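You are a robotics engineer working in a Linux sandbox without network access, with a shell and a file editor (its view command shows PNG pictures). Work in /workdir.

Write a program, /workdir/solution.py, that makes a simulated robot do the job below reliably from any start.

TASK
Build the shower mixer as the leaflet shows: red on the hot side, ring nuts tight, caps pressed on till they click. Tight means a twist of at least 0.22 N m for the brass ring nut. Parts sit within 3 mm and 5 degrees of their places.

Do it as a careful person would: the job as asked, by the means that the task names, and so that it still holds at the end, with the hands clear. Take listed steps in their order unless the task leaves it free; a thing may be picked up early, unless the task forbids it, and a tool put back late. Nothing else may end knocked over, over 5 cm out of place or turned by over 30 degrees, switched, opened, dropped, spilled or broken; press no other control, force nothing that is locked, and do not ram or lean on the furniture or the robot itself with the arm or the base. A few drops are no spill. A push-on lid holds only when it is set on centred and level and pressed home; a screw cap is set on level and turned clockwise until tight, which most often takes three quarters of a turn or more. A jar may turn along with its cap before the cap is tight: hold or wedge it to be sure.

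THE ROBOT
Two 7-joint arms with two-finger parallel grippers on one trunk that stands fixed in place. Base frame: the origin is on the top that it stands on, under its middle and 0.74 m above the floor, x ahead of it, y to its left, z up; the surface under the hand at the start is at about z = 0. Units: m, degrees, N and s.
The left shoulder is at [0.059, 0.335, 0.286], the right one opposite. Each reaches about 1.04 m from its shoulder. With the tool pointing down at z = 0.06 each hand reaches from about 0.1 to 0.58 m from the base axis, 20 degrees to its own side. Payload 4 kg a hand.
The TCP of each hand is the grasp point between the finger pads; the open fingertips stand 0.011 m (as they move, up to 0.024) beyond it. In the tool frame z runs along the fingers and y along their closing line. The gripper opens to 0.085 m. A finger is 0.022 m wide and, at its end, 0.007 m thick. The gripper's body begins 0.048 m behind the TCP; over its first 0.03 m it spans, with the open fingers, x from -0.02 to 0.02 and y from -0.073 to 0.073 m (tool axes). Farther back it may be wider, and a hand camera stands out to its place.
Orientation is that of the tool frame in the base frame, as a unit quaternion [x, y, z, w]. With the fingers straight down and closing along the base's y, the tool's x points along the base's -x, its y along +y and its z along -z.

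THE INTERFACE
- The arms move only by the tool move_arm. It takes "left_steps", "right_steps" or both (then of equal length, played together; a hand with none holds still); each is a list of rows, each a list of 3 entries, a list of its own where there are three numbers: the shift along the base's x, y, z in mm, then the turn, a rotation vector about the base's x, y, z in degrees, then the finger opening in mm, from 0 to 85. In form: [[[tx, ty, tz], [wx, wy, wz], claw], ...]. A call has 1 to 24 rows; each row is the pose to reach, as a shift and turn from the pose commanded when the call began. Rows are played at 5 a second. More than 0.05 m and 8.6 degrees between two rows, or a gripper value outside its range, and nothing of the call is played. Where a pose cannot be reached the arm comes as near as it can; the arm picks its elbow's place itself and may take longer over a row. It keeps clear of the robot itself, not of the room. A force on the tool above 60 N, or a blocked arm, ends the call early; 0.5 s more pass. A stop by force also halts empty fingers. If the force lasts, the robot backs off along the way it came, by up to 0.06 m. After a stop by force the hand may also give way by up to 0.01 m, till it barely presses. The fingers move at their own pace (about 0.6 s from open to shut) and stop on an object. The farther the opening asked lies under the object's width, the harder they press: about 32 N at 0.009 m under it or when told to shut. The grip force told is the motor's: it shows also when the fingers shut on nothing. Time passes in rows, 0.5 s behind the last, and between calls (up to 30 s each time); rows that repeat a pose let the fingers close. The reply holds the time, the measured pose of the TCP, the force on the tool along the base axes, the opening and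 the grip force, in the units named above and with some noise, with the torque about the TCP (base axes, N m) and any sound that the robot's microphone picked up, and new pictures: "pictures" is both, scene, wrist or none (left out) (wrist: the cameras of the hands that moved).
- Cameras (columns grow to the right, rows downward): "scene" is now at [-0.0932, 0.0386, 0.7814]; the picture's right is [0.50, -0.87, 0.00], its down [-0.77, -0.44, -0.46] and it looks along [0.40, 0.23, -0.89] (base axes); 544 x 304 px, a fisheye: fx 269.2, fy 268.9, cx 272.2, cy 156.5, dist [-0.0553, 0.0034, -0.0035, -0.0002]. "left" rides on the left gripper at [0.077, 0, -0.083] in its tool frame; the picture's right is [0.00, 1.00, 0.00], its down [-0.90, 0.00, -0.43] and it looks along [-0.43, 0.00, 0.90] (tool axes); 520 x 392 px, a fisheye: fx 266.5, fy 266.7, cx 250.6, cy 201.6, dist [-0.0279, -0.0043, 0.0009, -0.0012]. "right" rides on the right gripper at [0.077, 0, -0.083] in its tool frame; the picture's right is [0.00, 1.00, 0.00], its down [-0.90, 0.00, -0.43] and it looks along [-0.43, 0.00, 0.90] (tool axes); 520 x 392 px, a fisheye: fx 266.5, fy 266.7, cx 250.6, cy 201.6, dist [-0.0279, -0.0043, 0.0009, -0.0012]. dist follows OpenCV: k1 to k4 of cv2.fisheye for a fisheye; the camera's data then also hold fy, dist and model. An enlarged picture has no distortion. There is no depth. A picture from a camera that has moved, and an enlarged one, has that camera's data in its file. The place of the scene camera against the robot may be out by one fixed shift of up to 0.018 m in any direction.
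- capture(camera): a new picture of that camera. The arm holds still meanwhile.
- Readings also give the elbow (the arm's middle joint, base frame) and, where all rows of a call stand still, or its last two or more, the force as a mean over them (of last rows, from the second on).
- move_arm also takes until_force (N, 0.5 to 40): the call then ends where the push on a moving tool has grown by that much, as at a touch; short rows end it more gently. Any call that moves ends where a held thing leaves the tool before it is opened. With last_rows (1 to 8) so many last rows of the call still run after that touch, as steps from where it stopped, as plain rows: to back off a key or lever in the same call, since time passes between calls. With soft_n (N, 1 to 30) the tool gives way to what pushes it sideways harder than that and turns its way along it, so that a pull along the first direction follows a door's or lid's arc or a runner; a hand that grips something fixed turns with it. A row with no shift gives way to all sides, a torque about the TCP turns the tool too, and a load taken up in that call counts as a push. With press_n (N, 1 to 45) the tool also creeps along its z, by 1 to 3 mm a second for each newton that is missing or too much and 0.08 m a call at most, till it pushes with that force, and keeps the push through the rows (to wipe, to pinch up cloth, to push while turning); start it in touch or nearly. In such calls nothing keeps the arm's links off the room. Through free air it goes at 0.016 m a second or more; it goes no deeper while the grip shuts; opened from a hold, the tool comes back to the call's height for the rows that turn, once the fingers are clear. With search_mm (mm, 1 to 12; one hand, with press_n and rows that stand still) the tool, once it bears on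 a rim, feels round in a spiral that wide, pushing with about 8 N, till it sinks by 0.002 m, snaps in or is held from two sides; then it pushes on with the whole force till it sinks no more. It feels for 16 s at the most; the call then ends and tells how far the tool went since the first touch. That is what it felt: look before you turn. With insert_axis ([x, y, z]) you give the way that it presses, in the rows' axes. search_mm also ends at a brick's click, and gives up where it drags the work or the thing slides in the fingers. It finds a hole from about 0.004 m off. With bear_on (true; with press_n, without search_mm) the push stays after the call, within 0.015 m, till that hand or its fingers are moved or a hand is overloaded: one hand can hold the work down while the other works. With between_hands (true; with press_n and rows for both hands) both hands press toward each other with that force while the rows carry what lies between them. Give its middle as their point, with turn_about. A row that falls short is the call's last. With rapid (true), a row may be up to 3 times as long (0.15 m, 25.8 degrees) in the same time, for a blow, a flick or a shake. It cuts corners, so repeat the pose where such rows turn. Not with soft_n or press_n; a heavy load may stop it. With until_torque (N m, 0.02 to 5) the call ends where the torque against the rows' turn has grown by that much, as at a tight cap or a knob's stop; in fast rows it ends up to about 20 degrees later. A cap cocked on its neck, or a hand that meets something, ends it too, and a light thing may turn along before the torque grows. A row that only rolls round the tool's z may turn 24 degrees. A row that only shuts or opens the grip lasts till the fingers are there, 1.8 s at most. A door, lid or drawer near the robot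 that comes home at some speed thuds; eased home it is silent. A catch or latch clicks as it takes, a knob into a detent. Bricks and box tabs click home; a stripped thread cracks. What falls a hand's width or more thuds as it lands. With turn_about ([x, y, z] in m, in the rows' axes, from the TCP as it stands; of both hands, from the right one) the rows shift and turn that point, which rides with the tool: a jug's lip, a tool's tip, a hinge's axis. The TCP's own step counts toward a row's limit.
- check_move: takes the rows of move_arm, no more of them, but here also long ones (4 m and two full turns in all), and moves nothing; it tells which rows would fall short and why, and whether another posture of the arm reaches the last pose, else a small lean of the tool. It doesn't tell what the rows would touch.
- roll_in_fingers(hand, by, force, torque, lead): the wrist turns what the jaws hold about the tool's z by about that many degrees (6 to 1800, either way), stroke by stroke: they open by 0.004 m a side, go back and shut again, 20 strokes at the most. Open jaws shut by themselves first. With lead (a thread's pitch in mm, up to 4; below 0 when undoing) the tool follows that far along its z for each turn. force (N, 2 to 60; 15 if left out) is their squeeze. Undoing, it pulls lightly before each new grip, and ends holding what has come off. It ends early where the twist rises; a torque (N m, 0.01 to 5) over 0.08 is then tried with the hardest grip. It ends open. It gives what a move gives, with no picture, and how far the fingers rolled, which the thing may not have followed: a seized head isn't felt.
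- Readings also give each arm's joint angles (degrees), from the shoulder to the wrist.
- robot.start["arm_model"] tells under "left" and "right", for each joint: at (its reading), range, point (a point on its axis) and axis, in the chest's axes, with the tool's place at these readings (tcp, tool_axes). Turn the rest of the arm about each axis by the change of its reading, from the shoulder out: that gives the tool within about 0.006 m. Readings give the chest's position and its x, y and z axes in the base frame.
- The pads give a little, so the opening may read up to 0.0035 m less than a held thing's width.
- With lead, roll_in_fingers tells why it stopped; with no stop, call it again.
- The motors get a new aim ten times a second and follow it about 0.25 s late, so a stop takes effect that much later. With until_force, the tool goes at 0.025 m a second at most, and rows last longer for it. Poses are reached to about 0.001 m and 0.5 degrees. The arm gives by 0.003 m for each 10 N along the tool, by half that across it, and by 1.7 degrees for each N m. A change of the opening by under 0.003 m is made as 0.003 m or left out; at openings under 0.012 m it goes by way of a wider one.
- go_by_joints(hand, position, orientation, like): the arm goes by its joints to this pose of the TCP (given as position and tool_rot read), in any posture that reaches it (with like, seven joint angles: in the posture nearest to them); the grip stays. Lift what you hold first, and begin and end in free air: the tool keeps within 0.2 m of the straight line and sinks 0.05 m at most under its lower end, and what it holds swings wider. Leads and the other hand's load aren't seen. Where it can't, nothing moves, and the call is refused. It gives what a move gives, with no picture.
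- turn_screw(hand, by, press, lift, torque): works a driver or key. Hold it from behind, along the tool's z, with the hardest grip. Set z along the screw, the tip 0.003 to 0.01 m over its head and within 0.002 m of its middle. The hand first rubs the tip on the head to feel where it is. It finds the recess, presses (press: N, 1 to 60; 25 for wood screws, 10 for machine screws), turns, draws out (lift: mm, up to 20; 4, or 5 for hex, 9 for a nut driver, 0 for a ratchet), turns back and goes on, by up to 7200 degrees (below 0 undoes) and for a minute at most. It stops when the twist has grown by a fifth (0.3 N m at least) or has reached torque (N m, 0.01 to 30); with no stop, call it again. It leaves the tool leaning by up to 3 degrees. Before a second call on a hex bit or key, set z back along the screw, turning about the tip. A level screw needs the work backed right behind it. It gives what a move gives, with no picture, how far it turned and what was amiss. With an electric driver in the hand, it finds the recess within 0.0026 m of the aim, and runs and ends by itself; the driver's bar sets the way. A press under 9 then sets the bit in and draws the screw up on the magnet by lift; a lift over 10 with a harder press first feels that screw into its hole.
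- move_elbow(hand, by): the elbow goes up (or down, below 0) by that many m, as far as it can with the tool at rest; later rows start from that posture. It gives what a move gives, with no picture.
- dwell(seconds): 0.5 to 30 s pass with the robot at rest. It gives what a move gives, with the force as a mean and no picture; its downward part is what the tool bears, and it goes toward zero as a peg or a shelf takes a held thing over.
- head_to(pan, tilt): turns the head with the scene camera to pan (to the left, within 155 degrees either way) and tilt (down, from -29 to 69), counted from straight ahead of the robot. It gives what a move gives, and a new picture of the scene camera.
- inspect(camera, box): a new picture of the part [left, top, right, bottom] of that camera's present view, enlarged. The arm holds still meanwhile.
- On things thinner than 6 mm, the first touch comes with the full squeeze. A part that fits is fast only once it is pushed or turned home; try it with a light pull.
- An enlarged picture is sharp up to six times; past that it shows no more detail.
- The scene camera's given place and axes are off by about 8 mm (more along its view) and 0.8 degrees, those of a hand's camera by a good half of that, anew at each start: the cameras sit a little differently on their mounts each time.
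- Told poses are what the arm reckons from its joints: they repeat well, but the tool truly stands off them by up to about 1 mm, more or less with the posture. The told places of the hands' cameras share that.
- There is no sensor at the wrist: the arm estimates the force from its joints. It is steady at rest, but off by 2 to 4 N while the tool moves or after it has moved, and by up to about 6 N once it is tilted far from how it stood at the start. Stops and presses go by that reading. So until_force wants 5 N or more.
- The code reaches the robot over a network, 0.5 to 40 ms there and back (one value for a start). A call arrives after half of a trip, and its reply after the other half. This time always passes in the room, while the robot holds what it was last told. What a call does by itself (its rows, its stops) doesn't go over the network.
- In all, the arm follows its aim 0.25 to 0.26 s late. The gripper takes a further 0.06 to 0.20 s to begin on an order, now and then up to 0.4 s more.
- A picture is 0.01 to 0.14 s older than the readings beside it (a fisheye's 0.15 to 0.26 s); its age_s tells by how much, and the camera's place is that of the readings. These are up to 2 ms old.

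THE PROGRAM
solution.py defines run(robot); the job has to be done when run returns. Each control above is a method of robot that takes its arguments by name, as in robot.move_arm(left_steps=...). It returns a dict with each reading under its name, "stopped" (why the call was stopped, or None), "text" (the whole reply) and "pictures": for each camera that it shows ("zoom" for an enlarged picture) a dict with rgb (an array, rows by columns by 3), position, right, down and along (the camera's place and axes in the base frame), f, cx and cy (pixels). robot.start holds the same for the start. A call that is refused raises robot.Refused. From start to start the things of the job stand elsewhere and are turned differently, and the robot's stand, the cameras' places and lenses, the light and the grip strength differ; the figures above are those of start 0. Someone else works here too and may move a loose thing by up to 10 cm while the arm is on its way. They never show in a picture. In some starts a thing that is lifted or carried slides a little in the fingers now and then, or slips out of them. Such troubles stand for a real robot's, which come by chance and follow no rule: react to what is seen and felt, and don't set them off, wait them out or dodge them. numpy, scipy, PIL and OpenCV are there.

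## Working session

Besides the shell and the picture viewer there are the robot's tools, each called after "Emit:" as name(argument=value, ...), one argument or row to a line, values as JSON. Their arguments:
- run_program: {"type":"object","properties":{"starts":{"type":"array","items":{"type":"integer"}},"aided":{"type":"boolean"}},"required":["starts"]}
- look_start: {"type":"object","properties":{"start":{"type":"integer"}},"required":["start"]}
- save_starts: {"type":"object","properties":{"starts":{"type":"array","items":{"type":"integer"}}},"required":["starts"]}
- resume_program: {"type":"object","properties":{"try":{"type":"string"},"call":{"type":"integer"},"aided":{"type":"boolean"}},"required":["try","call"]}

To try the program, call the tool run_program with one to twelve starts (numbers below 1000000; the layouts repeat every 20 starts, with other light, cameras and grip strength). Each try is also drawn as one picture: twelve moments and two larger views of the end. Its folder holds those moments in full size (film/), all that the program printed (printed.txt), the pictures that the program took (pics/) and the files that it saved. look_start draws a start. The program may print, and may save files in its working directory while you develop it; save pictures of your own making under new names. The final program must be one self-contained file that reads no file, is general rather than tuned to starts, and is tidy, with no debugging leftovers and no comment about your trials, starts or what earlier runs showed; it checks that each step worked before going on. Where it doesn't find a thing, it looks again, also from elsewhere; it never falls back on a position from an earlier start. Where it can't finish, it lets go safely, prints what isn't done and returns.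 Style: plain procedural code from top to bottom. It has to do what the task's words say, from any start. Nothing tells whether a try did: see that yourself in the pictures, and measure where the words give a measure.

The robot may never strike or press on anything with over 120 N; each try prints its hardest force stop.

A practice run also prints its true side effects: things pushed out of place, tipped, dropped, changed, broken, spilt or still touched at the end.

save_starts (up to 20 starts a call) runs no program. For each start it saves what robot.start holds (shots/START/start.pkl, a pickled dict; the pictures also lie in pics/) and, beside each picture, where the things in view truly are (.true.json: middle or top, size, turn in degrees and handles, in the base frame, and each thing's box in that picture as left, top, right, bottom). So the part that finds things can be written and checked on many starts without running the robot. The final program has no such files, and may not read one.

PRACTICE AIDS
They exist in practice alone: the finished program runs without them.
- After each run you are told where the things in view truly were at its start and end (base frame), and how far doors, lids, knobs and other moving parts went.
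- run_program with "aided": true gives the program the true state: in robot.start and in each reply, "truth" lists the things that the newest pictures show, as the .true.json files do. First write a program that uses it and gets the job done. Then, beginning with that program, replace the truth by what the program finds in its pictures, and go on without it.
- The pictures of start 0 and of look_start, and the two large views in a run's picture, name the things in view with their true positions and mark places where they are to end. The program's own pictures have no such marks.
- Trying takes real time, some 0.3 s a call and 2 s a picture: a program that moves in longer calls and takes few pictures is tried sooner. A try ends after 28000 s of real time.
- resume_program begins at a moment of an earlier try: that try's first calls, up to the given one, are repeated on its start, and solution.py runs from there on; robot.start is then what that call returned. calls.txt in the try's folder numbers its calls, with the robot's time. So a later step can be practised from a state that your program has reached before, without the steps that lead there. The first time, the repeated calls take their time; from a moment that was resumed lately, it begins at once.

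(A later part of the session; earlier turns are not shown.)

```bash
cd /workdir && cat dev/p_vision.py
```

```text
# ---------------------------------------------------------------- pictures

def camera_of(picture, mount):
    """The picture's camera, corrected by how the camera really sits on its mount."""
    axes = Rotation.from_matrix(np.array([picture["right"], picture["down"], picture["along"]], float).T).as_matrix()
    return {"origin": np.array(picture["position"]) + axes @ mount[:3],
            "axes": axes @ Rotation.from_rotvec(mount[3:]).as_matrix(),
            "focal": np.array([picture["f"], picture.get("fy", picture["f"])]),
            "middle": np.array([picture["cx"], picture["cy"]]), "dist": picture.get("dist")}


def project(camera, points):
    local = (points - camera["origin"]) @ camera["axes"]
    if camera["dist"] is None:
        scale = 1 / np.maximum(local[..., 2], 1e-3)
    else:
        radius = np.hypot(local[..., 0], local[..., 1]) + 1e-12
        angle = np.arctan2(radius, local[..., 2])
        scale = angle * np.polyval(np.r_[camera["dist"][::-1], 1], angle ** 2) / radius
    return camera["middle"] + camera["focal"] * local[..., :2] * scale[..., None]


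def edge_map(rgb, faintest=1.6):
    """Thin edges, as the cosine and sine of twice the direction of their normal."""
    image = cv2.GaussianBlur(rgb.astype(np.float32), (0, 0), 1.0)
    gx, gy = cv2.Sobel(image, -1, 1, 0) / 8, cv2.Sobel(image, -1, 0, 1) / 8
    a, b = (gx * gx - gy * gy).mean(2), (2 * gx * gy).mean(2)
    power, angle = np.hypot(a, b), 0.5 * np.arctan2(b, a)
    rows, columns = np.indices(power.shape, dtype=np.float32)
    ahead, behind = (cv2.remap(power, columns + s * np.cos(angle), rows + s * np.sin(angle), cv2.INTER_LINEAR,
                               borderMode=cv2.BORDER_REPLICATE) for s in (1, -1))
    weight = ((power >= ahead) & (power > behind)) / (power + faintest ** 2)
    return np.dstack([weight * a, weight * b]).astype(np.float32)


def make_view(hand, picture, tool, opening):
    view = camera_of(picture, state["mount"][hand])
    view.update(picture=picture, rgb=picture["rgb"], edges=edge_map(picture["rgb"]), blurred={}, hand=hand, tool=tool, opening=opening)
    return view


def take_view(hand, point, radius):
    """An enlarged picture of what lies within radius of the point, taken once the arm has come to rest."""
    call("dwell", seconds=0.5)
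    position, axes = tool_pose(hand)
    start = state["start"]["pictures"][hand]
    start_axes = Rotation.from_quat(state["start"][f"{hand}_tool_rot"]).as_matrix()
    wide = camera_of(start, state["mount"][hand])
    wide["origin"] = position + axes @ start_axes.T @ (wide["origin"] - state["start"][f"{hand}_position"])
    wide["axes"] = axes @ start_axes.T @ wide["axes"]
    half = max(np.arctan(radius / np.linalg.norm(point - wide["origin"])) * start["f"], 36)
    size = np.array(start["rgb"].shape[1::-1])
    middle = np.clip(project(wide, point), 10, size - 10)
    box = np.r_[np.maximum(middle - half, 0), np.minimum(middle + half, size)]
    picture = call("inspect", camera=hand, box=[int(v) for v in box])["pictures"]["zoom"]
    return make_view(hand, picture, (position, axes), float(reading(hand, "width")))


def picture_at(view, points):
    """What the picture shows at a grid of points."""
    pixels = project(view, points).astype(np.float32)
    return cv2.remap(view["rgb"], pixels, None, cv2.INTER_LINEAR, borderMode=cv2.BORDER_REPLICATE)


def pixel_size(view, point):
    return np.linalg.norm(point - view["origin"]) / view["focal"][0]


def blurred(view, blur):
    if blur not in view["blurred"]:
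        view["blurred"][blur] = cv2.GaussianBlur(view["edges"], (0, 0), blur) * blur * 2.5
    return view["blurred"][blur]


def doubled(normals):
    """Directions in the form that an edge map holds them."""
    across, down = normals[..., 0], normals[..., 1]
    return np.stack([across ** 2 - down ** 2, 2 * across * down], -1)


def agreement(view, pixels, normals, blur):
    """How well the picture's edges agree (-1 to 1) with edges of these normals at these pixels."""
    grid = pixels.reshape(-1, pixels.shape[-2], 2).astype(np.float32)
    found = cv2.remap(blurred(view, blur), grid, None, cv2.INTER_LINEAR).reshape(pixels.shape)
    return np.clip(np.einsum("...k,...k", found, doubled(normals)), -1, 1)


# ---------------------------------------------------------------- models of the parts

def height_of(shape):
    return 0.008 if shape == "plate" else max(height for _, height in SECTIONS[shape][0]) / 1000


def radius_of(shape):
    """How far a part reaches from its middle."""
    return 0.115 if shape == "plate" else max(max(radius for radius, _ in SECTIONS[shape][0]) / 1000, height_of(shape) / 2)


def middle_of(shape, pose):
    return pose[0] + height_of(shape) / 2 * pose[1][:, 2]


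def tilt_of(axes):
    return np.degrees(np.arccos(np.clip(axes[2, 2], -1, 1)))


def upended(shape, pose):
    """The pose of a part in the same place with its ends exchanged."""
    return pose[0] + height_of(shape) * pose[1][:, 2], pose[1] * [-1, 1, -1]


def solids_of(shape):
    """The turned sections that make up a shape, with their offsets."""
    if shape in ROWS:
        return [(ROWS[shape], np.array([k * SPACING, 0, 0])) for k in (-1, 0, 1)]
    return [(shape, np.zeros(3))] if shape in SECTIONS else []


def surface(shape):
    """Points on the outside of a thing, in its own axes."""
    if shape in RECTANGLES:
        length, width, height = RECTANGLES[shape]
        x, y = np.meshgrid(np.linspace(-1, 1, 57), np.linspace(-1, 1, 57))
        edge = np.maximum(np.abs(x), np.abs(y)) == 1
        points = [np.c_[x[edge] * length / 2, y[edge] * width / 2, np.full(edge.sum(), z)] for z in {0, height}]
        if shape == "small tray":
            points += [surface("holder") + [x, -0.07, -0.007] for x in (-0.06, 0, 0.06)]
        if shape == "large tray":
            points.append([[x, y, 0] for x in (-0.042, -0.035, 0.035, 0.042) for y in np.linspace(-0.108, -0.032, 20)])
        return np.concatenate(points)
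    if shape == "body":
        pipe = [[x, y, -0.012] for x in np.arange(-0.11, 0.111, 0.005) for y in (-0.012, 0.012)]
        stub = [[x, y, -0.014] for y in np.arange(-0.045, 0.046, 0.005) for x in (-0.008, 0.008)]
        sockets = [surface(name) + offset for name, offset in solids_of(shape)]
        return np.concatenate([pipe, stub, surface("foot plate") - SOCKET_TOP * UP] + sockets)
    corners = np.array(SECTIONS[shape][0]) / 1000
    rings = [first + share * (last - first) for first, last in zip(corners, corners[1:])
             for share in np.linspace(0, 1, int(np.linalg.norm(last - first) / 0.012) + 2)]
    angle = np.linspace(0, 2 * np.pi, 16, endpoint=False)
    return np.concatenate([np.c_[radius * np.cos(angle), radius * np.sin(angle), 0 * angle + height] for radius, height in rings])


def lowest_of(shape, pose):
    return (pose[0] + surface(shape) @ pose[1].T)[:, 2].min()


def section_mask(name):
    """The inside of a section on a grid of 0.1 mm, heights counted from -30 mm."""
    masks = state.setdefault("masks", {})
    if name not in masks:
        corners = np.array(SECTIONS[name][0] + SECTIONS[name][1])
        mask = cv2.fillPoly(np.zeros((1200, 300), np.uint8), [np.round((corners + [0, 30]) * 10).astype(np.int32)], 1)
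        masks[name] = cv2.erode(mask, np.ones((5, 5), np.uint8)).astype(bool)
    return masks[name]


def hidden(view, points, things):
    """Which points lie behind the hand or behind one of the things (shape, pose)."""
    rays = view["origin"] - points
    rays /= np.linalg.norm(rays, axis=1, keepdims=True)
    result = np.zeros(len(points), bool)
    position, axes = view["tool"]
    starts, directions = (points - position) @ axes, rays @ axes + 1e-12
    for low, high in hand_boxes(view["opening"])[:-2]:
        first, second = (low - starts) / directions, (high - starts) / directions
        result |= np.maximum(np.minimum(first, second).max(1), 0.001) < np.maximum(first, second).min(1)
    for shape, (position, axes) in things:
        for name, offset in solids_of(shape):
            starts, directions = (points - position) @ axes - offset, rays @ axes
            nearest = np.clip(-(starts[:, :2] * directions[:, :2]).sum(1) / ((directions[:, :2] ** 2).sum(1) + 1e-9), 0, 0.1)
            near = ~result & (np.linalg.norm(starts[:, :2] + nearest[:, None] * directions[:, :2], axis=1) < 0.029)
            path = starts[near, None] + np.arange(0.0006, 0.1, 0.0008)[:, None] * directions[near, None]
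            radius = np.minimum(np.hypot(path[..., 0], path[..., 1]) * 1e4, 299).astype(int)
            result[near] = section_mask(name)[np.clip(path[..., 2] * 1e4 + 300, 0, 1199).astype(int), radius].any(1)
    return result


def outline(view, shape, pose, among=()):
    """Points on the visible edges of a shape and the edges' directions, in the shape's own axes."""
    position, axes = pose
    eye = (view["origin"] - position) @ axes
    points, tangents, lines = [], [], []
    for name, offset in solids_of(shape):
        corners = np.array(SECTIONS[name][0]) / 1000
        for radius, height in corners:
            angle = np.linspace(0, 2 * np.pi, int(24 + radius * 3500), endpoint=False)
            points.append(offset + np.c_[radius * np.cos(angle), radius * np.sin(angle), np.full(len(angle), height)])
            tangents.append(np.c_[-np.sin(angle), np.cos(angle), 0 * angle])
        toward = eye - offset
        for (radius, low), (next_radius, high) in zip(corners, corners[1:]):
            if abs(radius - next_radius) < 0.001 and high > low + 0.002 and np.hypot(*toward[:2]) > 2 * radius:
                for side in (1, -1):
                    angle = np.arctan2(toward[1], toward[0]) + side * np.arccos(radius / np.hypot(*toward[:2]))
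                    outward = np.array([np.cos(angle), np.sin(angle), 0])
                    lines.append((offset + radius * outward + low * UP, offset + next_radius * outward + high * UP,
                                  0.001 * np.linalg.norm(toward) / np.hypot(*toward[:2])))
    if shape in RECTANGLES:
        length, width, height = RECTANGLES[shape]
        corners = np.array([[x * length / 2, y * width / 2, height] for x, y in ((1, 1), (-1, 1), (-1, -1), (1, -1))])
        lines += [(corners[k - 1], corners[k], 0.003) for k in range(4)]
    for first, last, pitch in lines:
        count = int(np.linalg.norm(last - first) / pitch) + 1
        points.append(first + (np.arange(count)[:, None] + 0.5) / count * (last - first))
        tangents.append(np.tile((last - first) / np.linalg.norm(last - first), (count, 1)))
    points, tangents = np.concatenate(points), np.concatenate(tangents)
    placed = position + points @ axes.T
    pixels = project(view, placed)
    inside = ((pixels > 3) & (pixels < np.array(view["rgb"].shape[1::-1]) - 4)).all(1)
    seen = inside & ~hidden(view, placed, [(shape, pose), *among])
    return points[seen], tangents[seen]


def draw(view, pose, points, tangents):
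    """Pixels and normals of an outline."""
    placed = pose[0] + points @ pose[1].T
    pixels = project(view, placed)
    along = project(view, placed + 1e-4 * tangents @ pose[1].T) - pixels
    along /= np.linalg.norm(along, axis=-1, keepdims=True) + 1e-12
    return pixels, np.stack([-along[..., 1], along[..., 0]], -1)


def search(view, shape, pose, directions, span, among=()):
    """The best of the poses shifted by up to span along two directions, and how well it agrees."""
    points, tangents = outline(view, shape, pose, among)
    if len(points) < 20:
        return pose, 0.0
    every = len(points) // 130 + 1
    points, tangents = points[::every], tangents[::every]
    normals = draw(view, pose, points, tangents)[1]
    pixel = pixel_size(view, pose[0])
    blur = float(np.clip(round(span / pixel / 30), 1.5, 4))
    steps = np.linspace(-span, span, 2 * min(int(span / pixel / blur) + 1, 40) + 1)
    shifts = np.stack(np.meshgrid(steps, steps), -1).reshape(-1, 2) @ np.asarray(directions)
    scores = agreement(view, project(view, pose[0] + shifts[:, None] + points @ pose[1].T), normals, blur).mean(1)
    return (pose[0] + shifts[scores.argmax()], pose[1]), float(scores.max())


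def refine(view, shape, pose, slack, frame=LEVEL, among=()):
    """Fits the outline to the nearest edges. Slack is the doubt in the pose: 3 shifts, 3 turns about the frame's axes."""
    def posed(x):
        shift, turn = frame @ (x[:3] * slack[:3]), frame @ (x[3:] * slack[3:])
        return pose[0] + shift, Rotation.from_rotvec(turn, degrees=True).as_matrix() @ pose[1]

    x = np.zeros(6)
    for window in (4, 3, 2, 2, 1.5, 1.5, 1.2):
        if window in (4, 2):
            points, tangents = outline(view, shape, posed(x), among)
            if len(points) < 20:
                return pose, 0.0
        pixels, normals = draw(view, posed(x), points, tangents)
        offsets = np.arange(-2 * window, 2 * window + 0.1, 0.25)
        found = agreement(view, pixels[:, None] + offsets[:, None] * normals[:, None], normals[:, None], 0.9)
        best = (found * np.exp(-0.5 * (offsets / (2 * window)) ** 2)).argmax(1)
        near = np.maximum(found, 0) ** 2 * (np.abs(offsets - offsets[best, None]) < 1.3)
        error = (near * offsets).sum(1) / (near.sum(1) + 1e-9)
        weight = np.maximum(found[np.arange(len(best)), best], 0) ** 2 / (1 + (error / window) ** 2) ** 2
        weight *= 40 / len(points)
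        slope = np.stack([((draw(view, posed(x + 0.01 * unit), points, tangents)[0] - pixels) * normals).sum(1) / 0.01
                          for unit in np.eye(6)], 1)
        x += np.linalg.solve(slope.T @ (slope * weight[:, None]) + np.eye(6), slope.T @ (weight * error) - x)
    return posed(x), float(agreement(view, *draw(view, posed(x), points, tangents), 1.2).mean())


def best_of(fits):
    return max(fits, key=lambda fit: fit[1])


def locate(view, shape, pose, span, slack, frame=LEVEL, among=()):
    """Searches for a shape near a pose and fits it; a long thing is also tried turned a little either way."""
    turns = np.arange(-3, 4) * slack[5] if shape in ROWS else [0]
    start, _ = best_of(search(view, shape, (pose[0], turned(turn) @ pose[1]), frame.T[:2], span, among) for turn in turns)
    return refine(view, shape, start, slack, frame, among)


def ring_map(view, name, height, middle, span, pitch):
    """Seen from above round middle: how well a section's level circles agree at each place, if it stands at height."""
    steps = np.arange(-span, span, pitch)
    east, north = np.meshgrid(middle[0] + steps, middle[1] + steps)
    total, length = 0, 0
    for radius, rise in np.array(RINGS[name]) / 1000:
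        edges = edge_map(picture_at(view, np.dstack([east, north, np.full(east.shape, height + rise)])))
        reach = int(radius / pitch) + 4
        y, x = np.mgrid[-reach:reach + 1, -reach:reach + 1]
        ring, angle = np.exp(-0.5 * (np.hypot(x, y) - radius / pitch) ** 2 / 0.8), 2 * np.arctan2(y, x)
        total = total + (cv2.filter2D(edges[..., 0], -1, ring * np.cos(angle)) + cv2.filter2D(edges[..., 1], -1, ring * np.sin(angle)))
        length += 2 * np.pi * radius / pitch
    return total / length, east, north


def peaks(scores, count, apart=7):
    tops = np.argwhere(scores == cv2.dilate(scores, np.ones((2 * apart + 1, 2 * apart + 1), np.uint8)))
    return [tuple(top) for top in tops[np.argsort(-scores[tops[:, 0], tops[:, 1]])[:count]]]


def turned(yaw):
    return Rotation.from_euler("z", yaw, degrees=True).as_matrix()


def yaw_of(axes):
    return np.degrees(np.arctan2(-axes[0, 1], axes[1, 1]))


def row_guesses(view, shape, height, middle, span):
    """Likely poses of a thing with three openings in a row."""
    pitch = max(pixel_size(view, middle), span / 330)
    rings, east, north = ring_map(view, ROWS[shape], height, middle, span, pitch)
    spread = cv2.dilate(rings, np.ones((5, 5), np.uint8))
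    angles = np.radians(np.arange(0, 180, 0.5))
    guesses = []
    for top in peaks(rings, 12):
        ends = [(np.array(top[::-1]) + side * SPACING / pitch * np.c_[np.cos(angles), np.sin(angles)]) for side in (1, -1)]
        first, second = (cv2.remap(spread + 0.2 * rings, end[None].astype(np.float32), None, cv2.INTER_LINEAR)[0] for end in ends)
        scores = rings[top] + first + second + np.minimum(first, second)
        guesses.append((scores.max(), (np.array([east[top], north[top], height]), turned(np.degrees(angles[scores.argmax()])))))
    return [pose for _, pose in sorted(guesses, key=lambda guess: -guess[0])[:3]]


def tint_at(view, points):
    return np.median(picture_at(view, np.asarray(points)[None])[0], axis=0).astype(float)


def colour_at(view, points):
    """Names the colour that the picture shows at these points."""
    red, green, blue = tint_at(view, points) / state["grey"][view["hand"]]
    if red > 1.3 * green and green - blue < 0.35 * (red - blue):
        return "red"
    if blue > 1.3 * red and blue > red + 25:
        return "blue"
    return "brass" if red > 1.5 * blue else "plain"


def colour_of(view, shape, pose):
    """The colour of a cartridge's collar, or of another part as a whole."""
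    position, axes = pose
    if shape == "plate":
        return "plain"
    if "cartridge" in shape:
        toward = (view["origin"] - position) @ axes * [1, 1, 0]
        toward /= np.linalg.norm(toward) + 1e-9
        spots = [0.008 * toward + height * UP for height in (0.03, 0.036, 0.042, 0.047)] + [0.006 * toward + 0.0505 * UP]
    else:
        top = max(height for _, height in SECTIONS[shape][0])
        radius = max(radius for radius, height in SECTIONS[shape][0] if height == top) - 2.5
        level = top if tilt_of(axes) < 30 else top / 2
        spots = [np.array([radius * np.cos(angle), radius * np.sin(angle), level]) / 1000 for angle in range(6)]
    return colour_at(view, position + np.array(spots) @ axes.T)


def stem_shows(view, shape, pose):
    """Tells a cartridge from an empty holder."""
    points, tangents = outline(view, shape, pose)
    stem = points[:, 2] > 0.052
    return stem.sum() > 10 and agreement(view, *draw(view, pose, points[stem], tangents[stem]), 1.2).mean() > 0.3


def spot_parts(view, middle, span):
    """Everything round middle that looks like a loose part, as (score, shape, colour, pose)."""
    found = []
    pitch = max(0.8 * pixel_size(view, middle), span / 330)
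    for shape in RINGS:
        if shape in ROWS.values():
            continue
        rings, east, north = ring_map(view, shape, 0.003, middle, span, pitch)
        for top in peaks(rings, 7):
            guess = (np.array([east[top], north[top], 0.003]), LEVEL)
            if rings[top] > 0.15:
                pose, score = refine(view, shape, guess, (0.003, 0.003, 0.0015, 0, 0, 0))
                if "cartridge" not in shape or stem_shows(view, shape, pose):
                    found.append((score + 0.5 * rings[top], shape, colour_of(view, shape, pose), pose))
    for guess in row_guesses(view, "plate", 0.011, middle, span):
        pose, score = refine(view, "plate", guess, (0.003, 0.003, 0.003, 0, 0, 2))
        found.append((1.5 * score, "plate", "plain", pose))
    return found


def even_weights(normals, evenness):
    """Weights under which the directions of an outline count more nearly alike."""
    weights = np.exp(3 * doubled(normals) @ doubled(normals).T).mean(1) ** -evenness
    return weights / weights.sum()


def fit_fallen(view, shape, pose, tries):
    """Fits a part that may lie at any tilt, starting again and again from round the best pose. One in mid-air counts less."""
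    frame = Rotation.align_vectors([pose[0] - view["origin"]], [UP])[0].as_matrix()
    chance, best = np.random.default_rng(0), (pose, 0.0)
    for attempt in range(tries):
        shake = chance.normal(size=6) * chance.uniform(0.3, 1) * (attempt > 0)
        axes = Rotation.from_rotvec(shake[3:] * min(0.003 / radius_of(shape), 0.2)).as_matrix() @ best[0][1]
        middle = middle_of(shape, best[0]) + frame @ (shake[:3] * [0.0007, 0.0007, 0.012])
        pose, score = refine(view, shape, (middle - height_of(shape) / 2 * axes[:, 2], axes), (0.004, 0.004, 0.02, 10, 10, 10), frame)
        if score:
            pixels, normals = draw(view, pose, *outline(view, shape, pose))
            afloat = np.clip(4 * (abs(lowest_of(shape, pose) - TRAY_FLOOR) - 0.006), 0, 0.07)
            best = best_of([best, (pose, agreement(view, pixels, normals, 1.2) @ even_weights(normals, 0.6) - afloat)])
    return best


def guess_fallen(view, shape, middle, tilt):
    """The poses near middle at which an enlarged picture looks most like a part that lies at this tilt."""
    edges = np.clip(blurred(view, 3)[::3, ::3], -1, 1)
    best, choice, guesses = np.zeros(edges.shape[:2]), np.zeros(edges.shape[:2], int), []
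    count = int(radius_of(shape) / pixel_size(view, middle) * (1 if shape == "plate" else np.sin(np.radians(tilt)))) + 1
    for yaw in np.arange(count) * 360 / count:
        axes = Rotation.from_euler("ZY", [yaw, tilt], degrees=True).as_matrix()
        pose = (middle - height_of(shape) / 2 * axes[:, 2], axes)
        pixels, normals = draw(view, pose, *outline(view, shape, pose))
        for nearness in (1.0, 0.94, 0.88, 0.82) if len(pixels) > 20 else ():
            offsets = np.round((pixels - project(view, middle)) / nearness / 3).astype(int)
            reach = np.abs(offsets).max()
            stamp = np.zeros((2 * reach + 1, 2 * reach + 1, 2), np.float32)
            np.add.at(stamp, tuple(reach + offsets.T[::-1]), doubled(normals) * even_weights(normals, 0.4)[:, None])
            scores = sum(cv2.filter2D(edges[..., k], -1, stamp[..., k], borderType=cv2.BORDER_CONSTANT) for k in (0, 1))
            choice[scores > best] = len(guesses)
            guesses.append((axes, nearness))
            best = np.maximum(best, scores)
    pixels = 3 * np.indices(best.shape)[::-1].transpose(1, 2, 0)
    near = np.linalg.norm(pixels - project(view, middle), axis=2) * pixel_size(view, middle) < radius_of(shape) + 0.012
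    poses, sight_line = [], middle - view["origin"]
    for top in peaks(best * near, 3) if guesses else ():
        ray = view["axes"] @ np.r_[(pixels[top] - view["middle"]) / view["focal"], 1]
        swing = Rotation.align_vectors([ray], [sight_line])[0].as_matrix()
        axes, nearness = guesses[choice[top]]
        poses.append((view["origin"] + swing @ (nearness * sight_line - height_of(shape) / 2 * axes[:, 2]), swing @ axes))
    return poses


def spot_fallen(view, shape, middle):
    """The fits of a part near middle, whichever way it lies, the best first."""
    tilts = (0, 15, 30) if shape == "plate" else (44, 62, 80, 98, 116) if "cartridge" in shape else range(0, 181, 18)
    fits = [fit_fallen(view, shape, pose, 4) for tilt in tilts for pose in guess_fallen(view, shape, middle, tilt)]
    return sorted(fits, key=lambda fit: -fit[1])


def new_edges(first, view, ground):
    """How much a picture shows round each point of a grid that an earlier one from the same place did not."""
    before, now = (edge_map(picture_at(one, ground), 3) for one in (first, view))
    kept = np.max([(np.roll(before, (i, j), (0, 1)) * now).sum(2) for i in (-1, 0, 1) for j in (-1, 0, 1)], axis=0)
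    return cv2.GaussianBlur(np.maximum((now ** 2).sum(2) - 1.5 * kept, 0), (0, 0), 7)


def spot_tray(view, shape, middle, yaw):
    """The best fit of a tray's rim near middle."""
    pose, _ = best_of(search(view, shape, (np.r_[middle[:2], 0.011], turned(yaw + turn)), LEVEL[:2], 0.09)
                      for turn in range(-20, 21, 2))
    return refine(view, shape, pose, (0.003, 0.003, 0, 0, 0, 2))
```

```bash
cd /workdir && cat dev/p_bench.py
```

```text
# ---------------------------------------------------------------- finding things

def working_hand():
    return min(SHOULDER, key=lambda hand: hand in state["parked"])


def look_down(point, radius, heading=0.0):
    """A picture from high above the point, by the working hand if it can get there."""
    axes = attitude(heading, -8)
    position = np.r_[point[:2] + 0.1 * axes[:2, 0], 0.42] - axes @ CAMERA_AT
    hand = min(SHOULDER, key=lambda hand: (posture_for(hand, (position, axes)) is None, hand != working_hand()))
    travel(hand, position, axes)
    return take_view(hand, np.r_[point[:2], 0.02], radius)


def find_body():
    """Finds the three sockets, and the hot side by the red cap on the pipe's end."""
    for middle in ([0.29, 0.16], [0.29, -0.05], [0.29, 0.37], [0.37, 0.16]):
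        middle = np.r_[middle, SOCKET_TOP]
        view = look_down(middle, 0.22)
        (position, axes), score = best_of(refine(view, "body", guess, (0.003, 0.003, 0.008, 0, 0, 2))
                                          for guess in row_guesses(view, "body", SOCKET_TOP, middle, 0.22))
        for turn in (0, 180):
            turned_axes = turned(yaw_of(axes) + turn)
            ends = [colour_at(view, position + np.array([[side * x, 0, -0.022] for x in (0.113, 0.115, 0.117)]) @ turned_axes.T)
                    for side in (HOT, COLD)]
            note("body", position, yaw_of(turned_axes), score, ends)  #D
            if score > 0.5 and ends == ["red", "blue"]:
                state["body"] = (np.r_[position[:2], SOCKET_TOP], turned_axes)
                return
    raise CannotFinish("the mixer's body is not to be found")


def fit_mount(hand, sights):
    """Finds the camera's seat on the hand and the body's pose that best explain the sightings. Gives the misfit."""
    def errors(x):
        found = [x[:3] / 0.008, x[3:6] / 0.009]
        for picture, middle, along in sights:
            camera = camera_of(picture, x[:6])
            found.append((camera["origin"] + camera["axes"] @ middle - np.r_[x[6:8], SOCKET_TOP]) / [4e-4, 4e-4, 8e-4])
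            found.append((camera["axes"] @ along - [np.cos(x[8]), np.sin(x[8]), 0]) / 0.003)
        return np.concatenate(found)

    position, axes = state["body"]
    fit = least_squares(errors, np.r_[np.zeros(6), position[:2], np.radians(yaw_of(axes))], x_scale=0.001, loss="soft_l1")
    note("mount", hand, fit.x[:3] * 1000, np.degrees(fit.x[3:6]), fit.x[6:8] * 1000, np.degrees(fit.x[8]), np.abs(fit.fun).max())  #D
    state["mount"][hand] = fit.x[:6]
    state["body"] = (np.r_[fit.x[6:8], SOCKET_TOP], turned(np.degrees(fit.x[8])))
    return np.sqrt(np.mean(fit.fun ** 2))


def calibrate(hand):
    """Looks at the body from five sides to learn how the camera sits on the hand, and just where the body is."""
    middle = state["body"][0]
    bearing = np.degrees(np.arctan2(*(middle - SHOULDER[hand])[1::-1]))
    views = []
    for heading, lean, distance in ((125, 12, 0.19), (65, 0, 0.27), (5, -8, 0.19), (-60, 0, 0.27), (-125, 12, 0.19)):
        axes = attitude(bearing + heading, lean)
        ray = attitude(bearing + heading, lean - 13.5)[:, 2]
        if travel(hand, middle - distance * ray - axes @ CAMERA_AT, axes):
            views.append((take_view(hand, middle, 0.11), ray))
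    for span, depths in ((0.02, (-0.008, 0, 0.008)), (0.003, (0,))):
        sights = []
        for view, ray in views:
            view.update(camera_of(view["picture"], state["mount"][hand]))
            guesses = [(state["body"][0] + depth * ray, state["body"][1]) for depth in depths]
            (position, axes), score = best_of(locate(view, "body", guess, span, (0.005, 0.005, 0.008, 1, 1, 2)) for guess in guesses)
            note("cal", hand, (position - middle) * 1000, yaw_of(axes), score)  #D
            if score > 0.5:
                sights.append((view["picture"], (position - view["origin"]) @ view["axes"], axes[:, 0] @ view["axes"]))
                grey = tint_at(view, [position + axes @ [x, y, -0.054] for x in (-0.04, -0.03, 0.03, 0.04) for y in (-0.04, 0.04)])
                state["grey"][hand] = grey / grey.mean()
        misfit = fit_mount(hand, sights)
    return len(sights) >= 3 and misfit < 2


def socket_at(socket, height):
    position, axes = state["body"]
    return np.r_[(position + socket * SPACING * axes[:, 0])[:2], height]


def tray_at(position):
    for shape, (middle, axes) in state["trays"].items():
        if (np.abs((position - middle) @ axes)[:2] < np.array(RECTANGLES[shape][:2]) / 2).all():
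            return shape
    return None


def ground_at(position):
    return TRAY_FLOOR if tray_at(position) else 0.0


def may_be(shape, colour, position):
    """Rules out finds of the wrong colour, and the small tray's holders, which look like sleeves."""
    a_holder = shape in ("sleeve", "diverter cap") and tray_at(position) == "small tray"
    return colour in COLOURS.get(shape, ("plain",)) and not a_holder


def scan(view, middle, span):
    """Renews the list of loose parts round middle from one picture."""
    found = []
    for score, shape, colour, (position, axes) in sorted(spot_parts(view, middle, span), key=lambda part: -part[0]):
        along, across, _ = (position - state["body"][0]) @ state["body"][1]
        if score < 0.75 or not may_be(shape, colour, position) or (abs(along) < 0.125 and abs(across) < 0.03):
            continue
        if shape != "plate":
            ray = position + height_of(shape) / 2 * UP - view["origin"]
            position = position + ray * (ground_at(position) - position[2]) / ray[2]
        part = {"shape": shape, "colour": colour, "pose": (position, axes), "score": score}
        if not any(overlap(part, other) for other in found):
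            found.append(part)
    for old in state["loose"]:
        spot = old["pose"][0][None] + 0.015 * UP
        pixel = project(view, spot)[0]
        in_view = (np.abs(spot[0] - middle)[:2] < span - 0.04).all() and (pixel > 50).all() and \
            (pixel < np.array(view["rgb"].shape[1::-1]) - 50).all() and not hidden(view, spot, state["built"])[0]
        if not in_view and not any(overlap(old, part) for part in found):
            found.append(old)
    state["loose"] = found
    note("scan", *[f"{p['colour'][:2]}.{p['shape'][:6]}{(p['pose'][0] * 1000).round().astype(int).tolist()}{p['score']:.2f}" for p in found])  #D


def overlap(first, second):
    """Whether two finds claim the same room."""
    first, second = sorted((first, second), key=lambda part: part["shape"] != "plate")
    offset = (second["pose"][0] - first["pose"][0]) @ first["pose"][1]
    if first["shape"] == "plate":
        return abs(offset[0]) < 0.112 and abs(offset[1]) < 0.028
    return np.hypot(*offset[:2]) < 0.02


def survey(heading):
    """Looks over both sides of the body for the trays and the parts. Gives the pictures and their middles."""
    views = []
    for side in (0.27, 0.0, -0.29):
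        middle = state["body"][0] + [-0.02, side, 0]
        view = look_down(middle, 0.21, heading)
        views.append((view, np.r_[middle[:2], 0.02]))
        if side:
            fits = {shape: spot_tray(view, shape, middle, 90) for shape in ("small tray", "large tray")}
            shape = max(fits, key=lambda name: fits[name][1])
            note("tray", shape, fits[shape][0][0], yaw_of(fits[shape][0][1]), [f[1] for f in fits.values()])  #D
            if fits[shape][1] > 0.4:
                state["trays"][shape] = fits[shape][0]
        scan(view, middle, 0.2)
    return views


def changed_places():
    """The places where the bench looks other than it did at first, the most changed first."""
    steps, changes = np.arange(-0.22, 0.22, 0.001), []
    for first, middle in state["overviews"]:
        travel(first["hand"], *first["tool"])
        set_opening(first["hand"], min(first["opening"], 0.085))
        ground = np.stack(np.meshgrid(middle[0] + steps, middle[1] + steps, 0.01), -1)[:, :, 0]
        change = new_edges(first, take_view(first["hand"], middle, 0.21), ground)
        changes += [(change[top], ground[top]) for top in peaks(change, 12, 20)
                    if change[top] > 0.06 and ground[top][0] < leaflet_at(0.06)]
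    places = []
    for _, place in sorted(changes, key=lambda change: -change[0]):
        if all(np.linalg.norm(place - other) > 0.015 for other in places):
            places.append(place)
    note("changed", [(place * 1000).round()[:2] for place in places])  #D
    return places


def could_lie(view, shape, colour, pose):
    """Tells whether a fit has the colour of the part sought and is no piece of the mixer or the trays."""
    taken = [middle_of(*thing) for thing in state["built"]] + [socket_at(k, 0.036) for k in np.arange(-1.6, 1.61, 0.1)]
    middle = middle_of(shape, pose)
    free = -0.005 < middle[2] < 0.13 and np.linalg.norm(taken - middle, axis=1).min() > 0.012
    on_its_stem = "cartridge" in shape and tilt_of(pose[1]) > 125
    return free and not on_its_stem and colour_of(view, shape, pose) == colour and may_be(shape, colour, middle)


def find_fallen(shape, colour, places):
    """Looks closely at one place after another for a part that may lie any way up. Gives the part, or None."""
    best = (None, 0.4)
    for place in places:
        view = look_down(place, 2 * radius_of(shape) + 0.02)
        guesses = [pose for pose, score in spot_fallen(view, shape, place) if score > 0.25 and could_lie(view, shape, colour, pose)]
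        if guesses:
            view = take_view(view["hand"], middle_of(shape, guesses[0]), radius_of(shape) + 0.015)
            guesses = guesses[:4] + [upended(shape, guesses[0])] * (shape in ONE_WAY_UP)
            fits = [fit_fallen(view, shape, search(view, shape, guess, LEVEL[:2], 0.002)[0], 20) for guess in guesses]
            best = best_of([best] + [fit for fit in fits if could_lie(view, shape, colour, fit[0])])
            mark(view, shape, *best_of(fits))  #D
            note("fallen", *[(middle_of(shape, p) * 1000, tilt_of(p[1]), s) for p, s in fits])  #D
        if best[1] > 0.55:
            break
    if best[0] is None:
        return None
    either_way = shape not in ONE_WAY_UP and "cartridge" not in shape
    return {"shape": shape, "colour": colour, "pose": upended(shape, best[0]) if either_way and tilt_of(best[0][1]) > 90 else best[0]}


# ---------------------------------------------------------------- choosing a grip

def obstacles(near, without, room=0.06):
    """The things round a place as sets of points. All behind the kit counts as taken by the leaflet."""
    things = [(part["shape"], part["pose"]) for part in state["loose"] if part is not without]
    things += [("body", state["body"]), *state["trays"].items(), *state["built"]]
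    clouds = [position + surface(shape) @ axes.T for shape, (position, axes) in things]
    y, z = np.meshgrid(near[1] + np.arange(-room - 0.08, room + 0.08, 0.01), np.arange(0, 0.27, 0.01))
    clouds.append(np.c_[leaflet_at(z.ravel()), y.ravel(), z.ravel()])
    clouds = [cloud[np.linalg.norm((cloud - near)[:, :2], axis=1) < room + np.clip(cloud[:, 2] - near[2], 0, 0.11)]
              for cloud in clouds]
    return [cloud for cloud in clouds if len(cloud)]


def crowding(position, axes, boxes, clouds):
    """Grows as boxes that ride with the tool come near the things; above 100 they would touch one."""
    if not clouds:
        return 0.0
    local, boxes = ((np.concatenate(clouds) - position) @ axes).astype(np.float32), boxes.astype(np.float32)
    outside = np.maximum(np.maximum(boxes[:, :1] - local, local - boxes[:, 1:]), 0)
    gaps = np.sqrt((outside ** 2).sum(2).min(0))
    gaps = np.minimum.reduceat(gaps, np.cumsum([0] + [len(cloud) for cloud in clouds[:-1]]))
    return float(np.sum(40 * np.exp(-gaps / 0.004) + 100 * (gaps < 0.001)))


def pose_cost(hand, position, axes, boxes, clouds):
    """How awkward it is to come down to this pose from above; endless if the arm cannot."""
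    joints = posture_for(hand, (np.r_[position[:2], CRUISE], axes), (position - 0.004 * UP, axes))
    if joints is None:
        return np.inf
    return crowding(position, axes, boxes, clouds) + (joints[6] / 100) ** 2 + abs(joints[2]) / 10


def grip_pose(shape, pose, turn, lean):
    """The tool's pose for holding a part, turned and leaning so in the part's own axes, and whether the pads get enough of it."""
    width, lowest = HANDLING[shape][:2]
    axes, slope = pose[1] @ attitude(turn, lean), np.sin(np.radians(lean))
    if tilt_of(pose[1]) < 0.01 and lean in LEANS:
        lowest = max(lowest, ground_at(pose[0]) + 0.002 - pose[0][2])
        contact = pose[0] + (lowest + (0.011 - 0.012 * slope) * slope) * UP
        return contact - axes @ [-0.012 * slope, 0, tip_reach(width)], axes, True
    waist = pose[0] + 0.04 * pose[1][:, 2] if "cartridge" in shape else middle_of(shape, pose)
    position = waist - (tip_reach(width) - (0.002 if shape == "plate" else 0.009)) * axes[:, 2]
    underside = position[2] + (hand_boxes(width + 0.01) * axes[2]).min(1).sum(1).min()
    lift = max(lowest_of(shape, pose) + 0.002 - underside, 0)
    return position + lift * UP, axes, lift < 0.01 and axes[2, 0] > -0.65 and (shape == "plate" or abs(axes[2, 1]) < 0.3)


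def failures_at(place):
    return [(hand, heading) for hand, spot, heading in state["failed"] if np.hypot(*(spot - place)[:2]) < 0.01]


def best_heading(hand, shape, pose, lean, clouds):
    """The cost and the heading of the freest grip with this lean. Grips that failed at this place cost more."""
    failed = [heading for who, heading in failures_at(pose[0]) if who == hand]
    choices = [(np.inf, 0.0)]
    for turn in (0, 180) if shape == "plate" else np.arange(0, 360, 7.5):
        position, axes, enough = grip_pose(shape, pose, turn, lean)
        if enough:
            heading = yaw_of(pose[1]) + turn
            cost = pose_cost(hand, position, axes, hand_boxes(HANDLING[shape][0] + 0.01), clouds)
            choices.append((cost + sum(15 + 40 * np.cos(np.radians(heading - other)) ** 8 for other in failed), heading))
    return min(choices)


def plan_grip(part, seat, leans=LEANS):
    """The cost, the hand, its lean, and its headings at the part and at the part's place."""
    shape = part["shape"]
    here, there = obstacles(part["pose"][0], part), obstacles(seat[0], part)
    plans = []
    for hand in SHOULDER:
        for lean in leans:
            if plans and min(plans)[0] < 0.4 * lean:
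                break
            first, pick_heading = best_heading(hand, shape, part["pose"], lean, here)
            second, place_heading = best_heading(hand, shape, seat, lean, there)
            plans.append((first + second + 0.4 * lean + 4 * (hand in state["parked"]), hand, lean, pick_heading, place_heading))
    note("plan", shape, part["pose"][0], sorted(plans)[:2])  #D
    return min(plans)


def plan_turn(part):
    """The cost, the hand, its lean and heading on a fallen part, and the lean at which to set the part down.

    That stands it up if one go will do; else it is laid on its side or, failing that, only brought into the open.
    """
    shape = part["shape"]
    releases = np.arange(-30, 81 if "cartridge" in shape else 61, 10)
    stands = 12 if "cartridge" in shape else 3 if shape == "plate" else 35
    clouds = obstacles(part["pose"][0], part, 0.2)
    plans = []
    for lean in range(-180, 180, 10):
        tilts = np.abs((lean - releases + 180) % 360 - 180)
        costs = np.min([15 * (tilts / stands) ** 4, 80 + 3 * np.abs(tilts - 90), 170 + 3 * (180 - tilts)], axis=0)
        costs += 0.2 * np.abs(releases) + 2 * np.maximum(releases - 50, 0)
        for hand in SHOULDER:
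            cost, heading = best_heading(hand, shape, part["pose"], lean, clouds)
            plans.append((cost + costs.min(), hand, lean, heading, releases[costs.argmin()]))
    note("turn", shape, part["pose"][0], tilt_of(part["pose"][1]), sorted(plans)[:3])  #D
    return min(plans)


def plan_release(hand, shape, grip, lean):
    """Tool poses with this lean in which the held part bears on the bare bench before the body, the freest first."""
    points = grip[0] + surface(shape) @ grip[1].T
    boxes = np.concatenate([hand_boxes(HANDLING[shape][0] + 0.012), [[points.min(0), points.max(0)]]])
    plans = []
    for ahead in (-0.085, -0.11, -0.135):
        for aside in np.arange(-0.3, 0.181, 0.04):
            spot = state["body"][0] + [ahead, aside, 0]
            spot[2] = ground_at(spot)
            clouds = obstacles(spot, None, 0.2)
            for heading in range(0, 360, 15):
                axes = attitude(heading, lean)
                pose = (axes @ grip[0], axes @ grip[1])
                position = spot - np.r_[middle_of(shape, pose)[:2], lowest_of(shape, pose)]
                plans.append((pose_cost(hand, position, axes, boxes, clouds) + 30 * abs(spot[1]) + 10 * (spot[2] > 0), position, axes))
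    plans.sort(key=lambda plan: plan[0])
    note("release", [(plan[0], plan[1], yaw_of(plan[2]) + 180) for plan in plans[:2]])  #D
    return [plan[1:] for plan in plans if plan[0] < 100]
```

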